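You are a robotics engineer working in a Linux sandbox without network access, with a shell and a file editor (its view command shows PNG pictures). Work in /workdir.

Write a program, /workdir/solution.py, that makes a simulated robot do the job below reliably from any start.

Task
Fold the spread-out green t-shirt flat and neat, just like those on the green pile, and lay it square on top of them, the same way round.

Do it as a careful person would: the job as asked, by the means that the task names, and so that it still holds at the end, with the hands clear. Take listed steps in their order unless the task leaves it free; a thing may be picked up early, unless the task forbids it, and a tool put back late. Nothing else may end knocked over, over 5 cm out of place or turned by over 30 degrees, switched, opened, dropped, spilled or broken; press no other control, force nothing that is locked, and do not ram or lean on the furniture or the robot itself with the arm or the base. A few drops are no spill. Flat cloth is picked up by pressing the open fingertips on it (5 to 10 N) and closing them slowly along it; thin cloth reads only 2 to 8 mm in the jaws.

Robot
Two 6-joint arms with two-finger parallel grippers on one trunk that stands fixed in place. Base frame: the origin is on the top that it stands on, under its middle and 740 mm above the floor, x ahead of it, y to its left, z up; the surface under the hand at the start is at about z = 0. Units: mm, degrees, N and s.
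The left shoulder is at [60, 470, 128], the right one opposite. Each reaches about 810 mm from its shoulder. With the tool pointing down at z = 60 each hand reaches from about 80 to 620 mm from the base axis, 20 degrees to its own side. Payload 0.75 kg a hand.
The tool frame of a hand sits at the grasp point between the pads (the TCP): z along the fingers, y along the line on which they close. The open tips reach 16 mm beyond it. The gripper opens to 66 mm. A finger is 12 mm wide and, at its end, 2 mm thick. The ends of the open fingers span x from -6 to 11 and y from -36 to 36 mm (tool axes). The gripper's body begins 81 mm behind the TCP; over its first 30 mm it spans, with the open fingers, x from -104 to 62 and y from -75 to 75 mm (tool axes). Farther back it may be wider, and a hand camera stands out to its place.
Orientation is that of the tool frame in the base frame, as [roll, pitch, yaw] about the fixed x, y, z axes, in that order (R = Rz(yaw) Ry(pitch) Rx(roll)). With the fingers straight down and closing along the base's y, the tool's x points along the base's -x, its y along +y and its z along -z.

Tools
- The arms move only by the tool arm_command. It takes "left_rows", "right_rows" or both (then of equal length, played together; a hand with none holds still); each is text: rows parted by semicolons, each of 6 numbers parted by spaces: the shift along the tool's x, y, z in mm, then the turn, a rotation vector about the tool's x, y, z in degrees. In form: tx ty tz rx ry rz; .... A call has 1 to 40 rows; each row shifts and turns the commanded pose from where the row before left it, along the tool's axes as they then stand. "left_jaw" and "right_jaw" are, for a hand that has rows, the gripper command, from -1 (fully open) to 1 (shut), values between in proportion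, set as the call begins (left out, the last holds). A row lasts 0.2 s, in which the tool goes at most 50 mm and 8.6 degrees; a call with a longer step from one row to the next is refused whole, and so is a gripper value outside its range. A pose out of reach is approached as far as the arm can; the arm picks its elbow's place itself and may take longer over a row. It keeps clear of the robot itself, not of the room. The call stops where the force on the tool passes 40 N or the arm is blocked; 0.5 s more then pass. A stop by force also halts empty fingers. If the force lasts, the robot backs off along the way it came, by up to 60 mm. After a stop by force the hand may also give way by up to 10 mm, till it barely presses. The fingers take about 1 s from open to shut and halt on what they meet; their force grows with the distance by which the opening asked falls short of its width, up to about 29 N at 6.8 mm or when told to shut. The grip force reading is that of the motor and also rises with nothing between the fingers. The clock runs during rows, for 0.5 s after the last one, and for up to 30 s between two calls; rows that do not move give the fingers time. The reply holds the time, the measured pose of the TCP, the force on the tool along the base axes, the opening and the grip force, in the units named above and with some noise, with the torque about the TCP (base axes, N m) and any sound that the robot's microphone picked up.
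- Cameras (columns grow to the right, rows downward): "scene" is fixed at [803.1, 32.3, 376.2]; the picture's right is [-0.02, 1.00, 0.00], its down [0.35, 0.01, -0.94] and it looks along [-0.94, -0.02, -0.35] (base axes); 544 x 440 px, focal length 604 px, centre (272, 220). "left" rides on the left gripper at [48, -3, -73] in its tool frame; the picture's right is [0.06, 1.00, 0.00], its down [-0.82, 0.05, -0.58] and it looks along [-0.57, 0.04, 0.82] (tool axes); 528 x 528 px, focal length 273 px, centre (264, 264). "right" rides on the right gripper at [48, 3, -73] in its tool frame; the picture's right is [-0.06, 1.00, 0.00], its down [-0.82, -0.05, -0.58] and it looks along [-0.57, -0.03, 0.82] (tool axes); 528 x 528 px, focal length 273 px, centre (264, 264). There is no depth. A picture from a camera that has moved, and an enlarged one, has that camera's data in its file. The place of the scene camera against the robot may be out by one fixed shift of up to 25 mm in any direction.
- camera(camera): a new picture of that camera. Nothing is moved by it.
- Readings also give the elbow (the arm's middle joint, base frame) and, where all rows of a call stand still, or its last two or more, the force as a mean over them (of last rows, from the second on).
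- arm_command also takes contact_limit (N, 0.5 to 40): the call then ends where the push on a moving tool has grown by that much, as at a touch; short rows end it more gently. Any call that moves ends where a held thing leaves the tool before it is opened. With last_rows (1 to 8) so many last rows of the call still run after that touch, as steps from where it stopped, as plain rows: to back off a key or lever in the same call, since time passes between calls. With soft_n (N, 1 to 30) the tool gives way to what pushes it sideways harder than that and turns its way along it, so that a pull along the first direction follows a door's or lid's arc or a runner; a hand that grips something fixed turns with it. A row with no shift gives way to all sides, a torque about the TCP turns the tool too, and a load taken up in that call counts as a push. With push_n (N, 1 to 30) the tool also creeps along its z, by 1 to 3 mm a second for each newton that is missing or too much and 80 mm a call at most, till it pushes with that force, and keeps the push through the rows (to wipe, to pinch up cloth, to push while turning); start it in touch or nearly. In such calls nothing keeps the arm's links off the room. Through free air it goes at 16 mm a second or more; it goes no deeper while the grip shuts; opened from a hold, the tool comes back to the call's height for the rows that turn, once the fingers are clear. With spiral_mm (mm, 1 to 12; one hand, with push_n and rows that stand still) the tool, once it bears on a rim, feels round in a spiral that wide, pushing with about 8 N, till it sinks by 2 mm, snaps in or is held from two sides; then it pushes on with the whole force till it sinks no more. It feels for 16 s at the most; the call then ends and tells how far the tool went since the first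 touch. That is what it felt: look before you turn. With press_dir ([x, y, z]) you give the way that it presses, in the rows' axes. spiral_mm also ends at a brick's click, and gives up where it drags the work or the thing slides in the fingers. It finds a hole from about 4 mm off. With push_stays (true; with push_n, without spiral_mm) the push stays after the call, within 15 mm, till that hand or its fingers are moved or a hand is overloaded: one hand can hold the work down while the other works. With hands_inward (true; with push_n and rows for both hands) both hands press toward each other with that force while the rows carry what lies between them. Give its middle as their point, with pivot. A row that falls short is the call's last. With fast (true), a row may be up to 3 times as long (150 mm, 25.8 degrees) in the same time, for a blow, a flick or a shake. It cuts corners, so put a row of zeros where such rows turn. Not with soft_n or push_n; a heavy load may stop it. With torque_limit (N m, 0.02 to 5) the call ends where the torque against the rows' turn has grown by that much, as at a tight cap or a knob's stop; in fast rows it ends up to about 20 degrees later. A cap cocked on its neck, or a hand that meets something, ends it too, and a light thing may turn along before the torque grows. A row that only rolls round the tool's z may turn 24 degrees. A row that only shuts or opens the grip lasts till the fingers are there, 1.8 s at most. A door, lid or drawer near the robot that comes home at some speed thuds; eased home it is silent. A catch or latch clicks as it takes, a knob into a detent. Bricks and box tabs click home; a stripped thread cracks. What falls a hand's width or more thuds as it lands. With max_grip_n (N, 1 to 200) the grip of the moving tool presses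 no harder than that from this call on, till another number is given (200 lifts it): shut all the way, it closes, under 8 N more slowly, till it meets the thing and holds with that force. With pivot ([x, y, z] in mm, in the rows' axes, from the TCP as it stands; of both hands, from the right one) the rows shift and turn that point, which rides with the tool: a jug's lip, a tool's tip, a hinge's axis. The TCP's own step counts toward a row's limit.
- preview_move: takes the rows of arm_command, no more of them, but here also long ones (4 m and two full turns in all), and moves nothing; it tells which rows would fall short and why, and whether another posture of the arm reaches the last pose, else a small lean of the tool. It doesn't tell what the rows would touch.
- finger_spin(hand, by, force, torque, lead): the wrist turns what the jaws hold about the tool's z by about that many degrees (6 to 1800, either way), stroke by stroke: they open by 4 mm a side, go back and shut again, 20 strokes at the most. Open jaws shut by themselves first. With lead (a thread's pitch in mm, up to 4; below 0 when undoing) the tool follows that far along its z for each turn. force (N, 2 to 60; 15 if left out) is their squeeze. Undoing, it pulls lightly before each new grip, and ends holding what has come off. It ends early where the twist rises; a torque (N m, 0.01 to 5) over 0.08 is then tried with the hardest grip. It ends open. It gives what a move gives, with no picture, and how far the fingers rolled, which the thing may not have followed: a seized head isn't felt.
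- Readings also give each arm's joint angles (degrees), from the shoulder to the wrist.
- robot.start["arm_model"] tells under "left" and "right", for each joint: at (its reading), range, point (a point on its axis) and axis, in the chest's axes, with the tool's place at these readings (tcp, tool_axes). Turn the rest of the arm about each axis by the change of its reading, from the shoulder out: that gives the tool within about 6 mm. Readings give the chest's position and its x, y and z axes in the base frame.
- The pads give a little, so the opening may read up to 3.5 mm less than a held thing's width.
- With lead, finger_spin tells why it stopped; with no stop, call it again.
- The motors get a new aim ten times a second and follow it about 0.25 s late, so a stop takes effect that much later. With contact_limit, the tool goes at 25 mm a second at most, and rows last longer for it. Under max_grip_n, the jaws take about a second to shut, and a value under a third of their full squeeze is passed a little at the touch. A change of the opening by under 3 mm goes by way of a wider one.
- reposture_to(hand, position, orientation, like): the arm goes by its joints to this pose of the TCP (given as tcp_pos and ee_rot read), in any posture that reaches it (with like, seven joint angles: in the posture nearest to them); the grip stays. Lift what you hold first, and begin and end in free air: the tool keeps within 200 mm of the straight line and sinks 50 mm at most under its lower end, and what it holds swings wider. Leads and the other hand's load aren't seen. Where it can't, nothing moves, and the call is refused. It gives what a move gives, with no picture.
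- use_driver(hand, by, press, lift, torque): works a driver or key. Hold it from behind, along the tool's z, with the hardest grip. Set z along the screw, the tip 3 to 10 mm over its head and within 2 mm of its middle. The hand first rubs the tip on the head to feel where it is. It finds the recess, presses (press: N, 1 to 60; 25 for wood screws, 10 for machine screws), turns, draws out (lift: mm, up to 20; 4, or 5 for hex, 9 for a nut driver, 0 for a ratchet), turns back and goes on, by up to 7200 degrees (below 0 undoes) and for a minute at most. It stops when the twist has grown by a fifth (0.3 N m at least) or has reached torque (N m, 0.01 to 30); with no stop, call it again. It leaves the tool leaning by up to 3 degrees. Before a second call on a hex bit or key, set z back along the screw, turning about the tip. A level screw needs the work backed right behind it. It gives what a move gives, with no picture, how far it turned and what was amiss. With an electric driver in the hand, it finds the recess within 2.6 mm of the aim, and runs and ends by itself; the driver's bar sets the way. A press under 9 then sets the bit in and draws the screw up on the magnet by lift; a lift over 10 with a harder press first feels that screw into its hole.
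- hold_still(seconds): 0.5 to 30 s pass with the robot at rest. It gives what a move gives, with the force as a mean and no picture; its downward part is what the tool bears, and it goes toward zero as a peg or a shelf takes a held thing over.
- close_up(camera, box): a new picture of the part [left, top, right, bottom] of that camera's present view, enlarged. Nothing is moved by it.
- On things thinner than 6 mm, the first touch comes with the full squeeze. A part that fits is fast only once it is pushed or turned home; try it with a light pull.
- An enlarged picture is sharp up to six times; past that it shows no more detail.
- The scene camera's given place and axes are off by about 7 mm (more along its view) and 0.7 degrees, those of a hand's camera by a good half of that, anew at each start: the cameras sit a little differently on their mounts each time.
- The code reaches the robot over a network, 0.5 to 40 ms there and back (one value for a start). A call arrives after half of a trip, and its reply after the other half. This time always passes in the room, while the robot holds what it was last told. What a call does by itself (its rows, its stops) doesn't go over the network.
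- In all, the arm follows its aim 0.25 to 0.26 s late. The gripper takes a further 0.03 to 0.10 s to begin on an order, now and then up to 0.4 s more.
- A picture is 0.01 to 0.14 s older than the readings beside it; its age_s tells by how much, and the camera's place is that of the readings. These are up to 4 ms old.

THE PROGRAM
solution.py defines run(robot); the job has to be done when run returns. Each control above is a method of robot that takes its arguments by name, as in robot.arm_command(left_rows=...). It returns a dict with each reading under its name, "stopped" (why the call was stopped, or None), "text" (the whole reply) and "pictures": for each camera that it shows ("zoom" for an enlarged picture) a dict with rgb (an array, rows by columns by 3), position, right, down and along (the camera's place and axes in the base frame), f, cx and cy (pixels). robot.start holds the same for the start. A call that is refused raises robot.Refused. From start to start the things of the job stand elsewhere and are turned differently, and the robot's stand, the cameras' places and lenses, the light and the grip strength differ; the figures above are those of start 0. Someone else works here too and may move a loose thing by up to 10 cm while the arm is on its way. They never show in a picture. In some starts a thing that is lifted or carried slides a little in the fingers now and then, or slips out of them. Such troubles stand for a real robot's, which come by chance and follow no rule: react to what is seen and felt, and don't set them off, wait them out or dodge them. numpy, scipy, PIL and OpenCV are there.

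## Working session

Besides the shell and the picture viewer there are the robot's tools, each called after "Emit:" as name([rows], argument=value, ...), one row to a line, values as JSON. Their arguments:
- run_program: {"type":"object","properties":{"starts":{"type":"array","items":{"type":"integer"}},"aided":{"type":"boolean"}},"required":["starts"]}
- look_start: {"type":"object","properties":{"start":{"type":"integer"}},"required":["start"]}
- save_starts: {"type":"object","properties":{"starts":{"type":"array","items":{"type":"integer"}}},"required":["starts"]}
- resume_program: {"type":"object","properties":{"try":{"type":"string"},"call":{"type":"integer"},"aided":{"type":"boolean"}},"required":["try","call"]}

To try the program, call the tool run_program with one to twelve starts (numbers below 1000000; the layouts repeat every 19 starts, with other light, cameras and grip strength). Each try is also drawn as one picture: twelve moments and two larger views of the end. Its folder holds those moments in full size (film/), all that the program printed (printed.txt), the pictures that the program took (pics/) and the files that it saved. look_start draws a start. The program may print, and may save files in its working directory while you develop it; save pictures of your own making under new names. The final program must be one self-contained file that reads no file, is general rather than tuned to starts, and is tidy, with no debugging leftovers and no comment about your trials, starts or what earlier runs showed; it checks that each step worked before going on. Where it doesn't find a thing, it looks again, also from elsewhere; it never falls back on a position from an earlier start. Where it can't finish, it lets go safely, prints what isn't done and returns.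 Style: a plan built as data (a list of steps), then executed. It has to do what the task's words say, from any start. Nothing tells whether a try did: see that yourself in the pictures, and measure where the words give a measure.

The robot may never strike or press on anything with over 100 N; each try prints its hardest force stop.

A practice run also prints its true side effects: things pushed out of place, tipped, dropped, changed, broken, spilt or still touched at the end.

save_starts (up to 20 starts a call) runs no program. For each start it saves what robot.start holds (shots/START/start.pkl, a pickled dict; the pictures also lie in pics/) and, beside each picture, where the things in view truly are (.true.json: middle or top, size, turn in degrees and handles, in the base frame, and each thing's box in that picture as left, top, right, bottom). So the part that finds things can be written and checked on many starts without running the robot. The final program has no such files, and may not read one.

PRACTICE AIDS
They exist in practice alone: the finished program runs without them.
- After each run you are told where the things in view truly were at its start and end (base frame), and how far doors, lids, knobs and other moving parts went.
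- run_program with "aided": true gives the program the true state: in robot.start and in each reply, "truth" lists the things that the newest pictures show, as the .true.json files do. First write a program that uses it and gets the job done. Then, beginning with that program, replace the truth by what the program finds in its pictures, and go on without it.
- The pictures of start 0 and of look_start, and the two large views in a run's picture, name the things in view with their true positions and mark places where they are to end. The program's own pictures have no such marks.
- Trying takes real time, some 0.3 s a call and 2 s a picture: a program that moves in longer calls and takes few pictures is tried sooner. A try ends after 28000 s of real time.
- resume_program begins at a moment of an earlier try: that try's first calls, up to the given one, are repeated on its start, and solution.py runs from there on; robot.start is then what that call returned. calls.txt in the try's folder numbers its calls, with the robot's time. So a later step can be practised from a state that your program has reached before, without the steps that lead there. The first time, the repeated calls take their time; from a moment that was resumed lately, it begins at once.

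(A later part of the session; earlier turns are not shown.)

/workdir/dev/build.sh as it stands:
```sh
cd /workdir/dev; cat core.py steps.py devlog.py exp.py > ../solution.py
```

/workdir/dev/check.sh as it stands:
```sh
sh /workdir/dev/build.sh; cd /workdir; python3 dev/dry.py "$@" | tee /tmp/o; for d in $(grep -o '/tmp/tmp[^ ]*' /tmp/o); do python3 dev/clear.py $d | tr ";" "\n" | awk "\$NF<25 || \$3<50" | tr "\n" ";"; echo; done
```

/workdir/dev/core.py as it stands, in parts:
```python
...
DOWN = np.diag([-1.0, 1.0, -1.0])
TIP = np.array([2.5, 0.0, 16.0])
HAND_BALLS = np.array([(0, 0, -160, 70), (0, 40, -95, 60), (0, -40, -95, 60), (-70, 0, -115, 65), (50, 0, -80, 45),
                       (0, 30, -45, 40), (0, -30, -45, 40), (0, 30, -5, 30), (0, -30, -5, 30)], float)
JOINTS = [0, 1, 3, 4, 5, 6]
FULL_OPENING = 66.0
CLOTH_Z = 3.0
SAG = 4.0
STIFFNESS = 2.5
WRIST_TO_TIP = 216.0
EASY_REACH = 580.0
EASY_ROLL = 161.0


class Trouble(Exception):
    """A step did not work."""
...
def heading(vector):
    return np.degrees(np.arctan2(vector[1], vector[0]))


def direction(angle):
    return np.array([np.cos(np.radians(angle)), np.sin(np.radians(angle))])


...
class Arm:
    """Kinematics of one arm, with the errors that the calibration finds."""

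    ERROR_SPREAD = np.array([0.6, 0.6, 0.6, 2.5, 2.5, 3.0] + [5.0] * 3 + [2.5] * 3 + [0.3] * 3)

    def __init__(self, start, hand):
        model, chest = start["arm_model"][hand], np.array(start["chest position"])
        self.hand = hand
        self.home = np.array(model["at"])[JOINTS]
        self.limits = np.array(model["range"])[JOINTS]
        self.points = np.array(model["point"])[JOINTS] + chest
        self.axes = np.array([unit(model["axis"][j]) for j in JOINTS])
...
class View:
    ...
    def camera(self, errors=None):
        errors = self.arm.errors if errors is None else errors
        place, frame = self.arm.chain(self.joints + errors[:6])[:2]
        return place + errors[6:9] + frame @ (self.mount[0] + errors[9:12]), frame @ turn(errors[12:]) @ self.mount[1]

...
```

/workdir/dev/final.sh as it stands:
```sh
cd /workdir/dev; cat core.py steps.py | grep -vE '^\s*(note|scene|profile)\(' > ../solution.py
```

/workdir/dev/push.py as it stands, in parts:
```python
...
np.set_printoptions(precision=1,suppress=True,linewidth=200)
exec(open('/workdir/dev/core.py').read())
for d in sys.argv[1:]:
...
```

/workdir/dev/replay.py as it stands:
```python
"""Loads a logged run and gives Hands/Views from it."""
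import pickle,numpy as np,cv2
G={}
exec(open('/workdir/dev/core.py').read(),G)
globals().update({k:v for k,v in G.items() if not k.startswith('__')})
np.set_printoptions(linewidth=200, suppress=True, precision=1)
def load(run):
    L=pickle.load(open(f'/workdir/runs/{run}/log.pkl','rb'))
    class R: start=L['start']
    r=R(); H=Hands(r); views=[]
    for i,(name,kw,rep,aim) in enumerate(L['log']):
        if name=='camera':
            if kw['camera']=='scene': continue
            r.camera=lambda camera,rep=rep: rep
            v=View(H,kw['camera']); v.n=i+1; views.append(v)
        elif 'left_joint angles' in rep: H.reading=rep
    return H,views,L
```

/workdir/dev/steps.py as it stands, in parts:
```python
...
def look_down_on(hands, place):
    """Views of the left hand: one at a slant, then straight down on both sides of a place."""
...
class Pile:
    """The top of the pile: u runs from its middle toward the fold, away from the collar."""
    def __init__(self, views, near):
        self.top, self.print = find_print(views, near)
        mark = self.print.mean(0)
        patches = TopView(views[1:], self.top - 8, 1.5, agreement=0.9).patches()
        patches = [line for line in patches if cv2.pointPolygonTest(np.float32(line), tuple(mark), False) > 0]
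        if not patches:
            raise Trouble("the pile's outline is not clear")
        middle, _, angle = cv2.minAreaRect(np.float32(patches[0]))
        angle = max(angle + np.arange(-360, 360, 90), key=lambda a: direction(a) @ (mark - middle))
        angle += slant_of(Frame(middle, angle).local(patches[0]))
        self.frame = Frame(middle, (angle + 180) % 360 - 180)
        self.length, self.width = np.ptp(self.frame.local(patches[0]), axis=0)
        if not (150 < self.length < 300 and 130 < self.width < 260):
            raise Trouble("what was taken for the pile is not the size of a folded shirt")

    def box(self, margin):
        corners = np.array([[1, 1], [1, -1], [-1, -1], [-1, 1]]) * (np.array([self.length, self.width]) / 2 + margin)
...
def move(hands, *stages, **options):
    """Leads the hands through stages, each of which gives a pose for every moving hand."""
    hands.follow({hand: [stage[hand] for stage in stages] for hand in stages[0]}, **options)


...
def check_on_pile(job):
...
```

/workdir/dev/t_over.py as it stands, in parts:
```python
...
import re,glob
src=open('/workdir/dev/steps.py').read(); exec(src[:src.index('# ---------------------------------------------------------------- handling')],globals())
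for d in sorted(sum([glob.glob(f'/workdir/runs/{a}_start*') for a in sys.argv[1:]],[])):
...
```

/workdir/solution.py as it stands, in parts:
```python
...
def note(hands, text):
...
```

```bash
cd /workdir; sleep 100; for f in 1 2 3 4 5 6 7; do grep -v ": test" /tmp/dry$f | grep -v "/tmp" | tr '\n' ' '; echo; for d in $(grep -o '/tmp/tmp[^ ]*' /tmp/dry$f); do python3 dev/clear.py $d | tr ";" "\n" | awk '$NF<15 || $3<35' | tr "\n" ";"; echo; done; done; sh dev/final.sh; awk 'length>120 {print FILENAME": "FNR": "length}' solution.py; sed -n '/^def fold_over/,$p' solution.py
```

```text
The shirt lies folded on the pile. The shirt lies folded on the pile. 
 154: pole 63 arms -2; 175: pole 63 arms -2;
 154: pole 62 arms -3; 175: pole 62 arms -3;
The shirt lies folded on the pile. The shirt lies folded on the pile. 
 160: pole 63 arms -2; 183: pole 63 arms -2;
 160: pole 63 arms -1; 183: pole 63 arms -2;
The shirt lies folded on the pile. The shirt lies folded on the pile. 
50: pole 125 arms 14; 166: pole 63 arms -2; 191: pole 63 arms -2;
 166: pole 61 arms -3; 191: pole 61 arms -3;
The shirt lies folded on the pile. The shirt lies folded on the pile. 
 169: pole 62 arms -3; 195: pole 62 arms -3;
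 169: pole 43 arms -2; 196: pole 43 arms -2;
The shirt lies folded on the pile. The shirt lies folded on the pile. 
 117: pole 63 arms -2;
 117: pole 62 arms -2;
The shirt lies folded on the pile. The shirt lies folded on the pile. 
 118: pole 62 arms -2;
 118: pole 61 arms -4;
The shirt lies folded on the pile. The shirt lies folded on the pile. 
 89: pole 62 arms -3;
 89: pole 62 arms -3;
def fold_over(hands, grips, lays, arc, low, away):
    """Takes the pinched edge over to where it is to lie and lets it go."""
    starts = {hand: hands.tip(hand)[0][:2] for hand in HANDS}
    leans = {hand: lean_of(hands.aimed_tip(hand)[1]) @ direction(grips[hand].yaw) for hand in HANDS}

    def pose(hand, share, lift):
        grip, lay = grips[hand], lays[hand]
        place = starts[hand] + share * (lay.end - starts[hand])
        place[0] += lay.swing * np.interp(share, (0.28, 0.72, 0.94, 1.0), (0, 1, 0.8, 0))
        yaw = grip.yaw + share * (lay.yaw - grip.yaw)
        lean = (leans[hand] + share * (lay.lean - leans[hand])) * direction(yaw)
        lean[0] = min(lean[0], (place[0] - TRUNK_CLEARANCE) / 3.7)
        return reaching(hands, hand, at(place, CLOTH_Z + low * share + lift * lay.height), yaw, lean)

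    stages = [{hand: pose(hand, *point) for hand in HANDS} for point in arc]
    carry(hands, *stages[:2], speed=110.0)
    carry(hands, *stages[2:], speed=110.0)
    let_go(hands, 24, away * unit(sum(lays[hand].end - starts[hand] for hand in HANDS)))


class Tow:
    """Both hands hold the folded shirt by the ends of its cross fold and draw it along."""

    def __init__(self, job, line):
        """Line is 0 if the left hand takes the shirt's left corner, and -180 if it takes the right one."""
        hands, frame, points = job.hands, job.frame, job.points()
        self.hands, self.line, self.length = hands, line, np.ptp(points[:, 0])
        middle = middle_line(points, points[:, 0].max() - np.array([40, 60, 80]))
        span = job.pile.width / 2 - 18 - 4 * job.attempt
        self.grips = {}
        for hand, side in SIDE.items():
            corner = side * direction(line)[0]
            edge = frame.world(edge_at(points, (0, middle + corner * span), (1, 0)))
            self.grips[hand] = Grip(edge, job.way(180), frame.angle - 90, 56, 38, lean=22.0 if corner > 0 else -12.0,
                                    z=12.0, scoop=25.0, thickness=ALL_LAYERS - 1.5 * job.attempt)
        pinch(job, self.grips)
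        tips = [hands.tip(hand)[0][:2] for hand in HANDS]
        self.span = np.linalg.norm(tips[0] - tips[1]) / 2
        self.start = Frame(np.mean(tips, 0), frame.angle)

    def stage(self, place, angle, z, lean=0.0, taut=3.0):
        """The middle of the fold at a place, with the shirt heading along angle."""
        poses = {}
        for hand, side in SIDE.items():
            tip = at(Frame(place, angle + self.line).world([0, side * (self.span + taut)]), z)
            yaw = side * min(side * (angle - 90), EASY_ROLL + side * heading(tip - self.hands.arms[hand].shoulder))
            tilt = self.grips[hand].lean * direction(angle - 90) - lean * direction(angle)
            poses[hand] = reaching(self.hands, hand, tip, yaw, tilt)
        return poses

    def set_down(self, target, z, lean):
        """Leaves the fold's edge at the target's origin."""
        steer(self.hands, self.stage(target.world([-14, 0]), target.angle, z, lean, taut=0.0), speed=90.0)
        let_go(self.hands, 44, 20 * target.axes[0], 0.8)


# ---------------------------------------------------------------- the job

# The face-down shirt has its neck this far from the trunk and its side this far from the pile.
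NECK_X, PILE_GAP = 74.0, 70.0
# The farthest from its shoulder that a hand can pinch.
FAR_REACH = 722.0
# Cloth that goes into the round of a fold: at the sleeve and across the shirt.
SLEEVE_ALLOWANCE, CROSS_ALLOWANCE = 15.0, 60.0
ROLL_HEIGHT = 105.0
# Where the cross fold is left between the two quarter turns.
SIDEWAYS = Frame((258.0, 45.0), 90.0)
# Both hands reach over a pile at this y; it is pushed with the fingertips at this height.
PILE_WITHIN_REACH, PUSH_Z = 193.0, 10.0
# A shirt that is drawn in from the right trails crookedly; its fold is aimed off by this much.
AIM_OFF, AIM_TURN = -5.0, -2.0


class Job:
    """What is known of the shirt and the pile.

    The shirt's frame has u running from the hem to the collar while it lies spread face up,
    from the collar to the hem once it lies face down, and from the collar to the cross fold at last."""

    def __init__(self, hands):
        self.hands, self.attempt = hands, 0
        self.frame = self.half = self.outline = self.pile = self.pile_home = None
        self.level = CLOTH_Z

    @property
    def length(self):
        return self.half[NECK_PEAK, 0]

    def points(self):
        return self.frame.local(self.outline)

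    def way(self, angle):
        return direction(self.frame.angle + angle)

    def view(self, hand):
        view = View(self.hands, hand)
        view.hide_points(self.pile.box(10))
        return view

    def see_shirt(self, level):
        """The outline of the shirt on the table, whose edge lies at about this level."""
        for stations in (OVERVIEW, SURVEY):
            views = look_from(self.hands, stations)
            for view in views:
                view.hide_points(self.pile.box(10))
            patches = TopView(views, level, 1.5).patches()
            if patches:
                return patches[0]
        raise Trouble("the shirt is not to be seen")

    def see_pile(self, near):
        """The top of the pile, sought at a place and then on either side of it."""
        for shift in (0.0, -70.0, 70.0):
            try:
                pile = Pile(look_down_on(self.hands, near + [0, shift]), near + [0, shift])
                return pile
            except Trouble as trouble:
                reason = trouble
        raise reason

    def accept(self, frame, outline, level):
        self.frame, self.outline, self.level = frame, outline, level

    def find_again(self):
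        """Finds the pile and the shirt afresh, and makes sure that the shirt has kept its shape."""
        if self.pile is None or self.outline is None:
            return
        self.pile = self.see_pile(self.pile.frame.origin)
        shape, outline = self.points()[::6], self.see_shirt(self.level)
        guess = Frame(self.frame.origin + middle_of(outline) - middle_of(self.outline), self.frame.angle)
        frame = fit_outline(outline[::3], shape, guess)
        if np.percentile(np.abs(edge_distance(frame.local(outline), shape)), 80) > 20:
            raise Trouble("the shirt has lost its shape")
        self.accept(frame, outline, self.level)


def survey(job):
    """Finds the spread shirt, the errors of the arms and the pile; each new attempt looks from higher up."""
    stations = [(np.add(place, [0, 0, 20 * job.attempt]), yaw, lean) for place, yaw, lean in SURVEY]
    views = look_from(job.hands, stations)
    frame, job.half, fits = calibrate(job.hands.arms, views)
    if np.sort(fits)[-2] > 3.0:
        raise Trouble("the views of the shirt do not agree")
    corners = frame.world(whole(job.half))
    top = TopView(views, 30.0, 4.0, agreement=0.7)
    top.erase(corners, 30.0)
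    patches = top.patches()
    if not patches:
        raise Trouble("the pile is not to be seen")
    job.pile = job.see_pile(middle_of(patches[0]))
    sides = zip(corners, np.roll(corners, -1, 0))
    job.accept(frame, np.vstack([np.linspace(a, b, 200, endpoint=False) for a, b in sides]), CLOTH_Z)


def face_down_frame(job):
    """Where the shirt is to lie face down: clear of the trunk and of the pile."""
    return Frame((NECK_X, min(0.0, job.pile.box(0)[:, 1].min() - PILE_GAP - job.half[HEM_CORNER, 1])), 0.0)


def turn_over(job):
    """Hangs the shirt from its shoulders and lays it face down with the collar toward the robot."""
    hands, shirt = job.hands, job.frame
    top_edge = job.half[CUFF_TOP:NECK_PEAK][::-1]
    v = job.half[HEM_CORNER, 1] + 29
    u = np.interp(v, top_edge[:, 1], top_edge[:, 0])
    held = pinch(job, {hand: Grip(shirt.world([u, side * v]), job.way(180 + side * 12), shirt.angle - side * 78, 40, 27)
                       for hand, side in SIDE.items()})
    span = np.linalg.norm(held["left"] - held["right"]) / 2
    start = (held["left"] + held["right"]) / 2
    end = face_down_frame(job).world([job.length - u, 0])

    def stage(x, z, lean, share=1.0, taut=8.0):
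        line = Frame((x, start[1] + share * (end[1] - start[1])), (1 - share) * shirt.angle)
        tips = {hand: at(line.world([0, side * (span + taut)]), z) for hand, side in SIDE.items()}
        return {hand: reaching(hands, hand, tip, line.angle - SIDE[hand] * 90, (lean, 0)) for hand, tip in tips.items()}

    carry(hands, stage(start[0] + 10, 50, 0, 0.0, 0.0))
    carry(hands, stage(start[0], 200, 25, 0.4), stage(start[0] + 20, 330, 50), stage(end[0] + u + 30, u + 25, 72))
    carry(hands, stage(end[0] + u / 2 + 50, u / 2 + 20, 45), stage(end[0] + 60, 50, 25), stage(end[0] + 5, 30, 25))
    carry(hands, stage(end[0], 12, 25, taut=-3.0), speed=80.0)
    let_go(hands, 30, (-24, 0))


def check_face_down(job):
    """Sets the frame on the middle line of the face-down shirt."""
    outline, shape = job.see_shirt(CLOTH_Z), whole(job.half) * [-1, 1] + [job.length, 0]
    points = outline[::3]
    body = fit_outline(points, shape, face_down_frame(job))
    local = body.local(points)
    if np.percentile(np.abs(edge_distance(local, shape)), 80) > 35:
        raise Trouble("the shirt does not lie spread face down")
    collar = fit_outline(points[(local[:, 0] < 90) & (np.abs(local[:, 1]) < 150)], shape, body, False)
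    hem = fit_outline(points[local[:, 0] > job.length - 120], shape, body, False)
    neck = body.world(np.clip(body.local(collar.origin), -10, 10))
    job.accept(Frame(neck, heading(hem.world([job.length - 60, 0]) - neck)), outline, CLOTH_Z)


def fold_side(job, hand):
    """Folds a side with its sleeve onto the back: the near hand takes the hem, the other one the sleeve."""
    hands, frame, points = job.hands, job.frame, job.points()
    side, other, line = SIDE[hand], HANDS[hand == "left"], job.pile.width / 2
    hem = edge_at(points, extreme(points, (1, side)) - [18, 0], (0, side))
    widest = min(job.half[CUFF_TOP, 1] - 32, (side * points[:, 1]).max() - 18)
    for v in np.linspace(widest, line, 45):
        sleeve = edge_at(points, (0, side * v), (-1, 0))
        if np.linalg.norm(frame.world(sleeve) - hands.arms[other].shoulder[:2]) < FAR_REACH:
            break
    grips = {hand: Grip(frame.world(hem), job.way(-side * 90), frame.angle, 36, 23),
             other: Grip(frame.world(sleeve), job.way(-side * 18), frame.angle + side * 72, 38, 25)}
    held = pinch(job, grips)

    def lay(holder, allowance=0.0, twist=0.0, lean=0.0, swing=0.0):
        u, v = frame.local(held[holder]) * [1, side]
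        end = frame.world([u, side * (2 * line + allowance - v)])
        return Lay(end, 0.92 * (v - line), grips[holder].yaw - side * twist, lean, swing)

    fold_over(hands, grips, {hand: lay(hand), other: lay(other, SLEEVE_ALLOWANCE, 130, 32, 35)}, ARC, 16, 8)


def check_side(job, hand):
    """Follows the shirt by the half that was not touched."""
    side, outline = SIDE[hand], job.see_shirt(6.0)
    frame = fit_outline(outline[side * job.frame.local(outline)[:, 1] < -20][::3], job.points()[::6], job.frame)
    if abs((side * frame.local(outline)[:, 1]).max() - job.pile.width / 2) > 45:
        raise Trouble(f"the {hand} side does not lie folded in")
    job.accept(frame, outline, 6.0)


def collar_frame(job):
    """Where the collar is to lie once the upper half is folded over, facing the cross fold."""
    middle = middle_line(job.points(), job.length - np.array([60, 100, 140]))
    return Frame(job.frame.world([2 * job.pile.length + CROSS_ALLOWANCE, middle]), job.frame.angle + 180)


def fold_top(job):
    """Rolls the upper half over the lower one, which brings the print and the collar on top."""
    frame, points, collar = job.frame, job.points(), collar_frame(job)
    grips = {}
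    for hand, side in SIDE.items():
        shoulder = edge_at(points, (0, edge_at(points, (50, 0), (0, side))[1] - side * 16), (-1, 0))
        grips[hand] = Grip(frame.world(shoulder), job.way(-side * 15), frame.angle - side * 105, 50, 36, 30, 6.0)
    held = pinch(job, grips)
    middle, lays = middle_line(points, (50, 80, 110)) - 7, {}
    for hand, side in SIDE.items():
        u, v = frame.local(held[hand])
        lays[hand] = Lay(collar.world([u, middle - v - side * 4]), ROLL_HEIGHT, frame.angle - side * 78, 30)
    fold_over(job.hands, grips, lays, ROLL, 26, 20)


def check_folded(job, frame, level):
    """The shirt has to lie in this frame and be of about the size of those on the pile."""
    outline = job.see_shirt(level)
    if np.abs(np.ptp(frame.local(outline), axis=0) - [job.pile.length, job.pile.width]).max() > 65:
        raise Trouble("the shirt is not folded to the size of the others")
    job.accept(frame, outline, level)


def check_top(job):
    check_folded(job, collar_frame(job), 12.0)


def turn_sideways(job):
    """Draws the folded shirt flat through a quarter turn, as far as the hands can go round each other."""
    tow = Tow(job, -180)
    start = tow.start
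    first, last = start.world([15, 0]), SIDEWAYS.world([-35, 0])
    carry(job.hands, tow.stage(start.origin, start.angle, 26, taut=0.0), tow.stage(first, start.angle, 26), speed=60.0)
    turning = zip(np.linspace(first, last, 21), np.linspace(start.angle, SIDEWAYS.angle - 5, 21))
    carry(job.hands, *[tow.stage(place, angle, 26) for place, angle in turning][1:], speed=60.0)
    tow.set_down(SIDEWAYS, 24, 0)


def check_sideways(job):
    check_folded(job, Frame(SIDEWAYS.world([-job.pile.length, 0]), SIDEWAYS.angle), 14.0)


def slide_pile(job, goal):
    """Pushes the pile sideways by its lowest shirt until its middle is at the goal.

    The fingers come loose between stretches, so that they do not wedge the pile down."""
    hands, pile, start = job.hands, job.pile, job.pile.frame
    shift, twist = goal.origin - start.origin, goal.angle - start.angle

    def stage(gap, height):
        """A stage beside the pile, raised by as much as the arm now sags."""
        way = np.sign(shift[1]) * pile.frame.axes[1]
        place = at(pile.frame.origin - way * (pile.width / 2 + gap), height + np.clip(hands.sag("left"), -3, 15))
        return {"left": reaching(hands, "left", place, heading(way), 27 * way)}

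    hands.travel({**stage(40, 125), "right": aside("right")}, **jaws(HANDS, FULL_OPENING))
    move(hands, stage(35, 28), speed=100.0)
    move(hands, stage(35, PUSH_Z), stage(25, PUSH_Z), speed=60.0)
    for share in np.linspace(0, 1, int(np.linalg.norm(shift) / 70) + 2)[1:]:
        loose = stage(18, PUSH_Z)
        pile.frame = Frame(start.origin + share * shift, start.angle + share * twist)
        move(hands, loose, stage(-1, PUSH_Z), speed=60.0)
    move(hands, stage(25, PUSH_Z), stage(35, PUSH_Z + 15), stage(45, 145), speed=110.0)


def is_within_reach(pile):
    return pile.frame.origin[1] < PILE_WITHIN_REACH + 25


def draw_pile_in(job):
    """Brings the pile to where both hands reach over it."""
    job.pile = job.see_pile(job.pile.frame.origin)
    job.pile_home = job.pile_home or job.pile.frame
    if not is_within_reach(job.pile):
        slide_pile(job, Frame((job.pile_home.origin[0], PILE_WITHIN_REACH), job.pile_home.angle))


def check_pile_in(job):
    job.pile = job.see_pile(job.pile.frame.origin)
    if not is_within_reach(job.pile):
        raise Trouble("the pile has not come within reach")


def lay_on_pile(job):
    """Lifts the fold, leads the shirt round in front of the pile and draws it up onto the top."""
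    hands, pile = job.hands, job.pile
    tow = Tow(job, 0)
    target = Frame(pile.frame.world([pile.length / 2, AIM_OFF]), pile.frame.angle + AIM_TURN)
    start, z = tow.start, tow.length - 75

    def along(u, v, height, angle=0.0, lean=0.0):
        """A stage measured from the middle of the pile's near edge."""
        return tow.stage(target.world([u - pile.length, v]), target.angle + angle, height, lean)

    lifted, beside = start.world([-0.7 * z, 0]), target.world([-50 - pile.length, -165])
    carry(hands, tow.stage(start.origin, start.angle, 40, taut=0.0),
          tow.stage(start.world([-0.35 * z, 0]), start.angle, 0.7 * z), tow.stage(lifted, start.angle, z), speed=130.0)
    carry(hands, tow.stage((lifted + beside) / 2, (start.angle + target.angle) / 2, z), along(-50, -165, z, -3),
          along(-50, 25, z, -5), speed=100.0)
    steer(hands, along(-35, 0, z), along(30, 0, z), along(110, 0, pile.top + 85), speed=90.0)
    steer(hands, along(pile.length - 45, 0, pile.top + 60, lean=15), speed=90.0)
    tow.set_down(target, pile.top + 26, 15)


def check_on_pile(job):
    pile = job.pile
    laid = job.see_pile(pile.frame.origin)
    shift = pile.frame.local(laid.print).mean(0) - pile.frame.local(pile.print).mean(0)
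    if laid.top < pile.top + 12:
        raise Trouble("the shirt does not lie on the pile")
    job.outline = None
    if np.linalg.norm(shift) > 40 or direction(laid.frame.angle) @ pile.frame.axes[0] < 0.9:
        print("The shirt lies on the pile, but not square on it.")


def put_pile_back(job):
    if job.pile_home is not None and np.linalg.norm(job.pile.frame.origin - job.pile_home.origin) > 25:
        slide_pile(job, Frame(job.pile_home.origin, job.pile_home.angle + 3))


def check_pile_back(job):
    job.pile.frame = Frame(job.see_pile(job.pile_home.origin).frame.origin, job.pile_home.angle)
    if np.linalg.norm(job.pile.frame.origin - job.pile_home.origin) > 30:
        raise Trouble("the pile is not back in its place")


def clear_hands(job):
    job.hands.travel({hand: aside(hand) for hand in HANDS}, **jaws(HANDS, FULL_OPENING))


# ---------------------------------------------------------------- the plan

Step = namedtuple("Step", "name act check", defaults=(None,))
ATTEMPTS = 3

PLAN = [Step("find the shirt and the pile", survey),
        Step("turn the shirt face down", turn_over, check_face_down),
        Step("fold the left side in", partial(fold_side, hand="left"), partial(check_side, hand="left")),
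        Step("fold the right side in", partial(fold_side, hand="right"), partial(check_side, hand="right")),
        Step("fold the upper half over", fold_top, check_top),
        Step("turn the folded shirt sideways", turn_sideways, check_sideways),
        Step("draw the pile within reach", draw_pile_in, check_pile_in),
        Step("lay the shirt on the pile", lay_on_pile, check_on_pile),
        Step("put the pile back", put_pile_back, check_pile_back),
        Step("take the hands clear", clear_hands)]


def perform(job, step, troubles):
    """Does a step and checks it; after a mishap it backs out, looks again and tries anew."""
    for job.attempt in range(ATTEMPTS):
        if job.attempt:
            back_out(job.hands)
            job.find_again()
        try:
            step.act(job)
            if step.check:
                step.check(job)
            return
        except troubles as trouble:
            print(f"While trying to {step.name}: {trouble}.")
    raise Trouble(f"{ATTEMPTS} attempts failed")


def give_up(job, troubles):
    """Lets go and leaves the pile in its place, as far as that can be done."""
    for action in (lambda: back_out(job.hands), lambda: job.hands.stay(HANDS, 1, **jaws(HANDS, FULL_OPENING)),
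                   lambda: put_pile_back(job), lambda: clear_hands(job)):
        try:
            action()
        except troubles as trouble:
            print(f"While giving up: {trouble}.")


def run(robot):
    job, troubles = Job(Hands(robot)), (Trouble, robot.Refused)
    for number, step in enumerate(PLAN):
        try:
            perform(job, step, troubles)
        except troubles as trouble:
            give_up(job, troubles)
            print(f"Gave up, as {trouble}. Not done: " + "; ".join(left.name for left in PLAN[number:]) + ".")
            return
    print("The shirt lies folded on the pile.")
```

```bash
cd /workdir; python3 - <<'EOF'
s=open('dev/steps.py').read()
def rep(a,b,n=1):
    global s
    assert s.count(a)==n,(a,s.count(a))
    s=s.replace(a,b)
rep('''                pile = Pile(look_down_on(self.hands, near + [0, shift]), near + [0, shift])
                note(None, f"pile {pile.frame.origin} {pile.frame.angle:.1f} {pile.length:.0f} {pile.width:.0f} {pile.top}")
                return pile
''','''                return Pile(look_down_on(self.hands, near + [0, shift]), near + [0, shift])
''')
rep('''            raise Trouble("what was taken for the pile is not the size of a folded shirt")
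''','''            raise Trouble("what was taken for the pile is not the size of a folded shirt")
        note(None, f"pile {self.frame.origin} {self.frame.angle:.1f} {self.length:.0f} {self.width:.0f} {self.top}")
''')
rep('''    if np.linalg.norm(shift) > 40 or direction(laid.frame.angle) @ pile.frame.axes[0] < 0.9:
        print("The shirt lies on the pile, but not square on it.")
''','''    job.askew = np.linalg.norm(shift) > 28 or abs(heading(pile.frame.axes @ laid.frame.axes[0])) > 10
''')
rep('''def check_on_pile(job):
''','''def check_on_pile(job):
    """The top has to be higher now, with its print where that of the shirt beneath was."""
''')
rep('''        self.level = CLOTH_Z

''','''        self.level, self.askew = CLOTH_Z, False

''')
rep('''    print("The shirt lies folded on the pile.")''','''    print("Not done: the shirt lies askew on the pile." if job.askew else "The shirt lies folded on the pile.")''')
rep("        span = job.pile.width / 2 - 18 - 4 * job.attempt\n","        off_middle = job.pile.width / 2 - 18 - 4 * job.attempt\n")
rep("middle + corner * span)","middle + corner * off_middle)")
open('dev/steps.py','w').write(s)
s=open('dev/core.py').read()
rep('''TIP = np.array([2.5, 0.0, 16.0])
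HAND_BALLS''','''# In the tool frame: the point between the fingertips, and balls (centre, radius) that enclose the hand.
TIP = np.array([2.5, 0.0, 16.0])
HAND_BALLS''')
rep('''JOINTS = [0, 1, 3, 4, 5, 6]
''','''# Of the seven joint readings, those that move.
JOINTS = [0, 1, 3, 4, 5, 6]
''')
rep('''SAG = 4.0
STIFFNESS = 2.5
WRIST_TO_TIP = 216.0
EASY_REACH = 580.0
EASY_ROLL = 161.0
''','''# How far a resting arm hangs below its aim (mm), and how hard it pushes back (N per mm).
SAG, STIFFNESS = 4.0, 2.5
WRIST_TO_TIP = 216.0
# The farthest that the wrist is taken from the shoulder, and the most that it is rolled.
EASY_REACH, EASY_ROLL = 580.0, 161.0
''')
rep('''    ERROR_SPREAD =''','''    # Usual sizes of the errors: joint offsets, shift of the base, shift and turn of the hand's camera.
    ERROR_SPREAD =''')
open('dev/core.py','w').write(s)
EOF
sh dev/check.sh 251; sh dev/final.sh; awk 'length>120 {print FILENAME": "FNR": "length}' solution.py; python3 - <<'EOF'
import ast,re,collections
src=open('/workdir/solution.py').read(); t=ast.parse(src)
names=[n.name for n in ast.walk(t) if isinstance(n,(ast.FunctionDef,ast.ClassDef))]+[x.id for n in t.body if isinstance(n,ast.Assign) for tt in n.targets for x in ast.walk(tt) if isinstance(x,ast.Name)]
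print([n for n in set(names) if len(re.findall(r'\b'+n+r'\b',src))<2], len(src.splitlines()))
EOF
grep -n "note\|scene\|open(" solution.py; cp solution.py dev/final_v1.py
```

```text
The shirt lies folded on the pile.
251 /tmp/tmput2bwl29_start251 [198] STEP 9
 58: pole 48 arms 89; 79: pole 48 arms 88; 89: pole 63 arms -2; 163: pole 48 arms 66;
['SHOULDER', 'CUFF_LOW', 'ARMPIT'] 1174
```

```bash
cd /workdir; sed -i 's/^HEM_CORNER, ARMPIT, CUFF_LOW, CUFF_TOP, SHOULDER, NECK_PEAK = .*/HEM_CORNER, CUFF_TOP, NECK_PEAK = 1, 4, 8/' dev/core.py; sh dev/check.sh 301; sh dev/final.sh; cp solution.py dev/final_v1.py; grep -c . solution.py; grep -n "HEM_CORNER, CUFF" solution.py
```

```text
The shirt lies folded on the pile.
301 /tmp/tmpfdqo_of2_start301 [196] STEP 9
 58: pole 48 arms 89; 79: pole 48 arms 88; 89: pole 62 arms -2; 162: pole 48 arms 66; 163: pole 38 arms 54;
928
422:HEM_CORNER, CUFF_TOP, NECK_PEAK = 1, 4, 8
```

Emit:
run_program(starts=[301,302,303,304,305,306,307,308,309,310,311,312])

```text
start 301: the program ran to its end; ended at 331 s after 193 calls; force stops 0; side effects: none; picture: runs/042_start301/film.png
truly, at the start (base frame, mm): green t-shirt middle [283.0, -2.0, 2.0], its own corners (two of the hem, then the upper outer ends) [[50.0, 163.0, 2.0], [53.0, -170.0, 2.0], [400.0, -254.0, 3.0], [396.0, 251.0, 3.0]], the middle of its top edge [486.0, -1.0, 2.0], 100% lying open; folded green t-shirt middle [324.0, 409.0, 52.0], turned 90.0 degrees; folded green t-shirt middle [318.0, 415.0, 31.0], turned 91.0 degrees; folded green t-shirt middle [315.0, 411.0, 10.0], turned 89.0 degrees
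truly, at the end (base frame, mm): green t-shirt middle [326.0, 422.0, 73.0], its own corners (two of the hem, then the upper outer ends) [[233.0, 388.0, 71.0], [240.0, 474.0, 71.0], [311.0, 399.0, 67.0], [291.0, 449.0, 76.0]], the middle of its top edge [217.0, 421.0, 64.0], 29% lying open; folded green t-shirt middle [322.0, 408.0, 52.0], turned 89.0 degrees; folded green t-shirt middle [305.0, 412.0, 31.0], turned 91.0 degrees; folded green t-shirt middle [303.0, 411.0, 10.0], turned 91.0 degrees
The shirt lies folded on the pile.

start 302: the program ran to its end; ended at 331 s after 194 calls; force stops 0; side effects: none; picture: runs/042_start302/film.png
truly, at the start (base frame, mm): green t-shirt middle [325.0, -41.0, 2.0], its own corners (two of the hem, then the upper outer ends) [[94.0, 126.0, 2.0], [93.0, -207.0, 2.0], [439.0, -294.0, 3.0], [440.0, 211.0, 3.0]], the middle of its top edge [528.0, -41.0, 2.0], 100% lying open; folded green t-shirt middle [374.0, 409.0, 52.0], turned 90.0 degrees; folded green t-shirt middle [368.0, 415.0, 31.0], turned 91.0 degrees; folded green t-shirt middle [365.0, 411.0, 10.0], turned 89.0 degrees
truly, at the end (base frame, mm): green t-shirt middle [397.0, 401.0, 74.0], its own corners (two of the hem, then the upper outer ends) [[329.0, 384.0, 71.0], [335.0, 443.0, 70.0], [397.0, 394.0, 73.0], [332.0, 435.0, 81.0]], the middle of its top edge [274.0, 413.0, 64.0], 29% lying open; folded green t-shirt middle [374.0, 401.0, 52.0], turned 88.0 degrees; folded green t-shirt middle [368.0, 406.0, 31.0], turned 89.0 degrees; folded green t-shirt middle [365.0, 403.0, 10.0], turned 90.0 degrees
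The shirt lies folded on the pile.

start 303: the program ran to its end; ended at 327 s after 193 calls; force stops 0; side effects: none; picture: runs/042_start303/film.png
truly, at the start (base frame, mm): green t-shirt middle [278.0, 35.0, 2.0], its own corners (two of the hem, then the upper outer ends) [[48.0, 203.0, 2.0], [45.0, -130.0, 2.0], [391.0, -218.0, 3.0], [395.0, 286.0, 3.0]], the middle of its top edge [481.0, 33.0, 2.0], 100% lying open; folded green t-shirt middle [374.0, 459.0, 52.0], turned 90.0 degrees; folded green t-shirt middle [368.0, 465.0, 31.0], turned 91.0 degrees; folded green t-shirt middle [365.0, 461.0, 10.0], turned 89.0 degrees
truly, at the end (base frame, mm): green t-shirt middle [387.0, 461.0, 74.0], its own corners (two of the hem, then the upper outer ends) [[321.0, 414.0, 72.0], [314.0, 492.0, 72.0], [386.0, 458.0, 67.0], [342.0, 502.0, 79.0]], the middle of its top edge [265.0, 454.0, 64.0], 29% lying open; folded green t-shirt middle [371.0, 462.0, 52.0], turned 89.0 degrees; folded green t-shirt middle [360.0, 465.0, 31.0], turned 90.0 degrees; folded green t-shirt middle [358.0, 464.0, 10.0], turned 90.0 degrees
The shirt lies folded on the pile.

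start 304: the program ran to its end; ended at 326 s after 193 calls; force stops 0; side effects: none; picture: runs/042_start304/film.png
truly, at the start (base frame, mm): green t-shirt middle [319.0, 12.0, 2.0], its own corners (two of the hem, then the upper outer ends) [[81.0, 170.0, 2.0], [94.0, -163.0, 2.0], [443.0, -236.0, 3.0], [424.0, 269.0, 3.0]], the middle of its top edge [522.0, 20.0, 2.0], 100% lying open; folded green t-shirt middle [374.0, 409.0, 52.0], turned 90.0 degrees; folded green t-shirt middle [368.0, 415.0, 31.0], turned 91.0 degrees; folded green t-shirt middle [365.0, 411.0, 10.0], turned 89.0 degrees
truly, at the end (base frame, mm): green t-shirt middle [386.0, 407.0, 74.0], its own corners (two of the hem, then the upper outer ends) [[305.0, 381.0, 71.0], [302.0, 447.0, 71.0], [384.0, 394.0, 67.0], [341.0, 446.0, 75.0]], the middle of its top edge [274.0, 407.0, 64.0], 28% lying open; folded green t-shirt middle [368.0, 408.0, 52.0], turned 90.0 degrees; folded green t-shirt middle [358.0, 413.0, 31.0], turned 90.0 degrees; folded green t-shirt middle [357.0, 413.0, 10.0], turned 90.0 degrees
The shirt lies folded on the pile.

start 305: the program ran to its end; ended at 377 s after 219 calls; force stops 0; side effects: none; picture: runs/042_start305/film.png
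truly, at the start (base frame, mm): green t-shirt middle [282.0, 20.0, 2.0], its own corners (two of the hem, then the upper outer ends) [[21.0, 135.0, 2.0], [90.0, -190.0, 2.0], [446.0, -203.0, 3.0], [342.0, 291.0, 3.0]], the middle of its top edge [481.0, 62.0, 2.0], 100% lying open; folded green t-shirt middle [374.0, 459.0, 52.0], turned 90.0 degrees; folded green t-shirt middle [368.0, 465.0, 31.0], turned 91.0 degrees; folded green t-shirt middle [365.0, 461.0, 10.0], turned 89.0 degrees
truly, at the end (base frame, mm): green t-shirt middle [384.0, 456.0, 76.0], its own corners (two of the hem, then the upper outer ends) [[298.0, 426.0, 73.0], [302.0, 485.0, 73.0], [392.0, 444.0, 68.0], [359.0, 480.0, 79.0]], the middle of its top edge [274.0, 468.0, 65.0], 26% lying open; folded green t-shirt middle [363.0, 454.0, 52.0], turned 89.0 degrees; folded green t-shirt middle [353.0, 458.0, 31.0], turned 91.0 degrees; folded green t-shirt middle [351.0, 458.0, 10.0], turned 91.0 degrees
While trying to lay the shirt on the pile: the right hand holds too little cloth.
The shirt lies folded on the pile.

start 306: the program ran to its end; ended at 325 s after 191 calls; force stops 0; side effects: none; picture: runs/042_start306/film.png
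truly, at the start (base frame, mm): green t-shirt middle [284.0, -69.0, 2.0], its own corners (two of the hem, then the upper outer ends) [[53.0, 99.0, 2.0], [52.0, -234.0, 2.0], [397.0, -322.0, 3.0], [400.0, 183.0, 3.0]], the middle of its top edge [487.0, -70.0, 2.0], 100% lying open; folded green t-shirt middle [324.0, 359.0, 52.0], turned 90.0 degrees; folded green t-shirt middle [318.0, 365.0, 31.0], turned 91.0 degrees; folded green t-shirt middle [315.0, 361.0, 10.0], turned 89.0 degrees
truly, at the end (base frame, mm): green t-shirt middle [337.0, 360.0, 74.0], its own corners (two of the hem, then the upper outer ends) [[256.0, 346.0, 71.0], [257.0, 405.0, 74.0], [314.0, 312.0, 71.0], [293.0, 394.0, 78.0]], the middle of its top edge [223.0, 367.0, 64.0], 28% lying open; folded green t-shirt middle [315.0, 359.0, 52.0], turned 89.0 degrees; folded green t-shirt middle [309.0, 364.0, 31.0], turned 90.0 degrees; folded green t-shirt middle [307.0, 363.0, 10.0], turned 90.0 degrees
The shirt lies folded on the pile.

start 307: the program ran to its end; ended at 337 s after 195 calls; force stops 0; side effects: none; picture: runs/042_start307/film.png
truly, at the start (base frame, mm): green t-shirt middle [264.0, 73.0, 2.0], its own corners (two of the hem, then the upper outer ends) [[13.0, 209.0, 2.0], [56.0, -122.0, 2.0], [410.0, -163.0, 3.0], [346.0, 338.0, 3.0]], the middle of its top edge [465.0, 98.0, 2.0], 100% lying open; folded green t-shirt middle [324.0, 509.0, 52.0], turned 90.0 degrees; folded green t-shirt middle [315.0, 511.0, 10.0], turned 89.0 degrees
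truly, at the end (base frame, mm): green t-shirt middle [337.0, 511.0, 76.0], its own corners (two of the hem, then the upper outer ends) [[255.0, 485.0, 77.0], [266.0, 552.0, 69.0], [323.0, 490.0, 70.0], [334.0, 480.0, 72.0]], the middle of its top edge [220.0, 513.0, 64.0], 28% lying open; folded green t-shirt middle [324.0, 511.0, 52.0], turned 90.0 degrees; folded green t-shirt middle [310.0, 514.0, 31.0], turned 91.0 degrees; folded green t-shirt middle [308.0, 514.0, 10.0], turned 91.0 degrees
The shirt lies folded on the pile.

start 308: the program ran to its end; ended at 333 s after 195 calls; force stops 0; side effects: none; picture: runs/042_start308/film.png
truly, at the start (base frame, mm): green t-shirt middle [320.0, 83.0, 2.0], its own corners (two of the hem, then the upper outer ends) [[70.0, 221.0, 2.0], [110.0, -110.0, 2.0], [464.0, -154.0, 3.0], [404.0, 347.0, 3.0]], the middle of its top edge [522.0, 107.0, 2.0], 100% lying open; folded green t-shirt middle [374.0, 509.0, 52.0], turned 90.0 degrees; folded green t-shirt middle [368.0, 515.0, 31.0], turned 91.0 degrees; folded green t-shirt middle [365.0, 511.0, 10.0], turned 89.0 degrees
truly, at the end (base frame, mm): green t-shirt middle [396.0, 497.0, 75.0], its own corners (two of the hem, then the upper outer ends) [[301.0, 469.0, 72.0], [308.0, 553.0, 72.0], [396.0, 477.0, 67.0], [357.0, 532.0, 78.0]], the middle of its top edge [287.0, 489.0, 66.0], 28% lying open; folded green t-shirt middle [382.0, 501.0, 52.0], turned 88.0 degrees; folded green t-shirt middle [372.0, 504.0, 31.0], turned 89.0 degrees; folded green t-shirt middle [369.0, 502.0, 10.0], turned 90.0 degrees
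The shirt lies folded on the pile.

start 309: the program ran to its end; ended at 337 s after 191 calls; force stops 0; side effects: none; picture: runs/042_start309/film.png
truly, at the start (base frame, mm): green t-shirt middle [316.0, -49.0, 2.0], its own corners (two of the hem, then the upper outer ends) [[90.0, 124.0, 2.0], [79.0, -208.0, 2.0], [423.0, -305.0, 3.0], [439.0, 199.0, 3.0]], the middle of its top edge [519.0, -56.0, 2.0], 100% lying open; folded green t-shirt middle [374.0, 359.0, 52.0], turned 90.0 degrees; folded green t-shirt middle [368.0, 365.0, 31.0], turned 91.0 degrees; folded green t-shirt middle [365.0, 361.0, 10.0], turned 89.0 degrees
truly, at the end (base frame, mm): green t-shirt middle [387.0, 365.0, 73.0], its own corners (two of the hem, then the upper outer ends) [[310.0, 330.0, 74.0], [311.0, 412.0, 71.0], [365.0, 332.0, 71.0], [339.0, 406.0, 76.0]], the middle of its top edge [273.0, 370.0, 64.0], 29% lying open; folded green t-shirt middle [372.0, 360.0, 52.0], turned 89.0 degrees; folded green t-shirt middle [361.0, 364.0, 31.0], turned 91.0 degrees; folded green t-shirt middle [358.0, 364.0, 10.0], turned 91.0 degrees
The shirt lies folded on the pile.

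start 310: the program ran to its end; ended at 343 s after 190 calls; force stops 0; side effects: none; picture: runs/042_start310/film.png
truly, at the start (base frame, mm): green t-shirt middle [320.0, -40.0, 2.0], its own corners (two of the hem, then the upper outer ends) [[80.0, 114.0, 2.0], [98.0, -219.0, 2.0], [449.0, -285.0, 3.0], [421.0, 219.0, 3.0]], the middle of its top edge [523.0, -28.0, 2.0], 100% lying open; folded green t-shirt middle [374.0, 359.0, 52.0], turned 90.0 degrees; folded green t-shirt middle [368.0, 365.0, 31.0], turned 91.0 degrees; folded green t-shirt middle [365.0, 361.0, 10.0], turned 89.0 degrees
truly, at the end (base frame, mm): green t-shirt middle [388.0, 359.0, 74.0], its own corners (two of the hem, then the upper outer ends) [[305.0, 343.0, 71.0], [309.0, 404.0, 71.0], [391.0, 350.0, 67.0], [342.0, 394.0, 79.0]], the middle of its top edge [276.0, 350.0, 64.0], 29% lying open; folded green t-shirt middle [377.0, 356.0, 52.0], turned 90.0 degrees; folded green t-shirt middle [362.0, 358.0, 31.0], turned 92.0 degrees; folded green t-shirt middle [359.0, 358.0, 10.0], turned 92.0 degrees
The shirt lies folded on the pile.

start 311: the program ran to its end; ended at 374 s after 217 calls; force stops 0; side effects: none; picture: runs/042_start311/film.png
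truly, at the start (base frame, mm): green t-shirt middle [297.0, -35.0, 2.0], its own corners (two of the hem, then the upper outer ends) [[64.0, 130.0, 2.0], [67.0, -203.0, 2.0], [414.0, -286.0, 3.0], [410.0, 218.0, 3.0]], the middle of its top edge [500.0, -33.0, 2.0], 100% lying open; folded green t-shirt middle [324.0, 409.0, 52.0], turned 90.0 degrees; folded green t-shirt middle [318.0, 415.0, 31.0], turned 91.0 degrees; folded green t-shirt middle [315.0, 411.0, 10.0], turned 89.0 degrees
truly, at the end (base frame, mm): green t-shirt middle [335.0, 419.0, 76.0], its own corners (two of the hem, then the upper outer ends) [[251.0, 410.0, 72.0], [249.0, 464.0, 73.0], [355.0, 416.0, 68.0], [340.0, 395.0, 70.0]], the middle of its top edge [224.0, 414.0, 64.0], 28% lying open; folded green t-shirt middle [312.0, 415.0, 52.0], turned 89.0 degrees; folded green t-shirt middle [306.0, 420.0, 31.0], turned 90.0 degrees; folded green t-shirt middle [304.0, 419.0, 10.0], turned 90.0 degrees
While trying to turn the folded shirt sideways: the right hand holds too little cloth.
The shirt lies folded on the pile.

start 312: the program ran to its end; ended at 323 s after 192 calls; force stops 0; side effects: none; picture: runs/042_start312/film.png
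truly, at the start (base frame, mm): green t-shirt middle [314.0, -54.0, 2.0], its own corners (two of the hem, then the upper outer ends) [[71.0, 96.0, 2.0], [95.0, -236.0, 2.0], [447.0, -297.0, 3.0], [411.0, 206.0, 3.0]], the middle of its top edge [516.0, -39.0, 2.0], 100% lying open; folded green t-shirt middle [374.0, 409.0, 52.0], turned 90.0 degrees; folded green t-shirt middle [368.0, 415.0, 31.0], turned 91.0 degrees; folded green t-shirt middle [365.0, 411.0, 10.0], turned 89.0 degrees
truly, at the end (base frame, mm): green t-shirt middle [383.0, 403.0, 75.0], its own corners (two of the hem, then the upper outer ends) [[299.0, 377.0, 71.0], [296.0, 429.0, 73.0], [389.0, 389.0, 67.0], [351.0, 436.0, 75.0]], the middle of its top edge [275.0, 406.0, 65.0], 26% lying open; folded green t-shirt middle [382.0, 403.0, 52.0], turned 89.0 degrees; folded green t-shirt middle [362.0, 406.0, 31.0], turned 90.0 degrees; folded green t-shirt middle [359.0, 404.0, 10.0], turned 90.0 degrees
The shirt lies folded on the pile.
```

```bash
cd /workdir && cmp solution.py dev/final_v1.py && echo same && ls runs | tail -15 && ls runs/042_start301 runs/042_start301/film && ls runs/042_start301/pics | tail -10
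```

```text
same
039_start242
040_start217
041_start222
042_start301
042_start302
042_start303
042_start304
042_start305
042_start306
042_start307
042_start308
042_start309
042_start310
042_start311
042_start312
runs/042_start301:
calls.txt
film
film.png
pics
printed.txt
solution.py

runs/042_start301/film:
00_0s.png
01_18s.png
02_38s.png
03_71s.png
04_89s.png
05_110s.png
06_130s.png
07_157s.png
08_187s.png
09_244s.png
10_286s.png
11_331s.png
208_left.json
208_left.png
211_left.json
211_left.png
222_left.json
222_left.png
224_left.json
224_left.png
226_left.json
226_left.png
```

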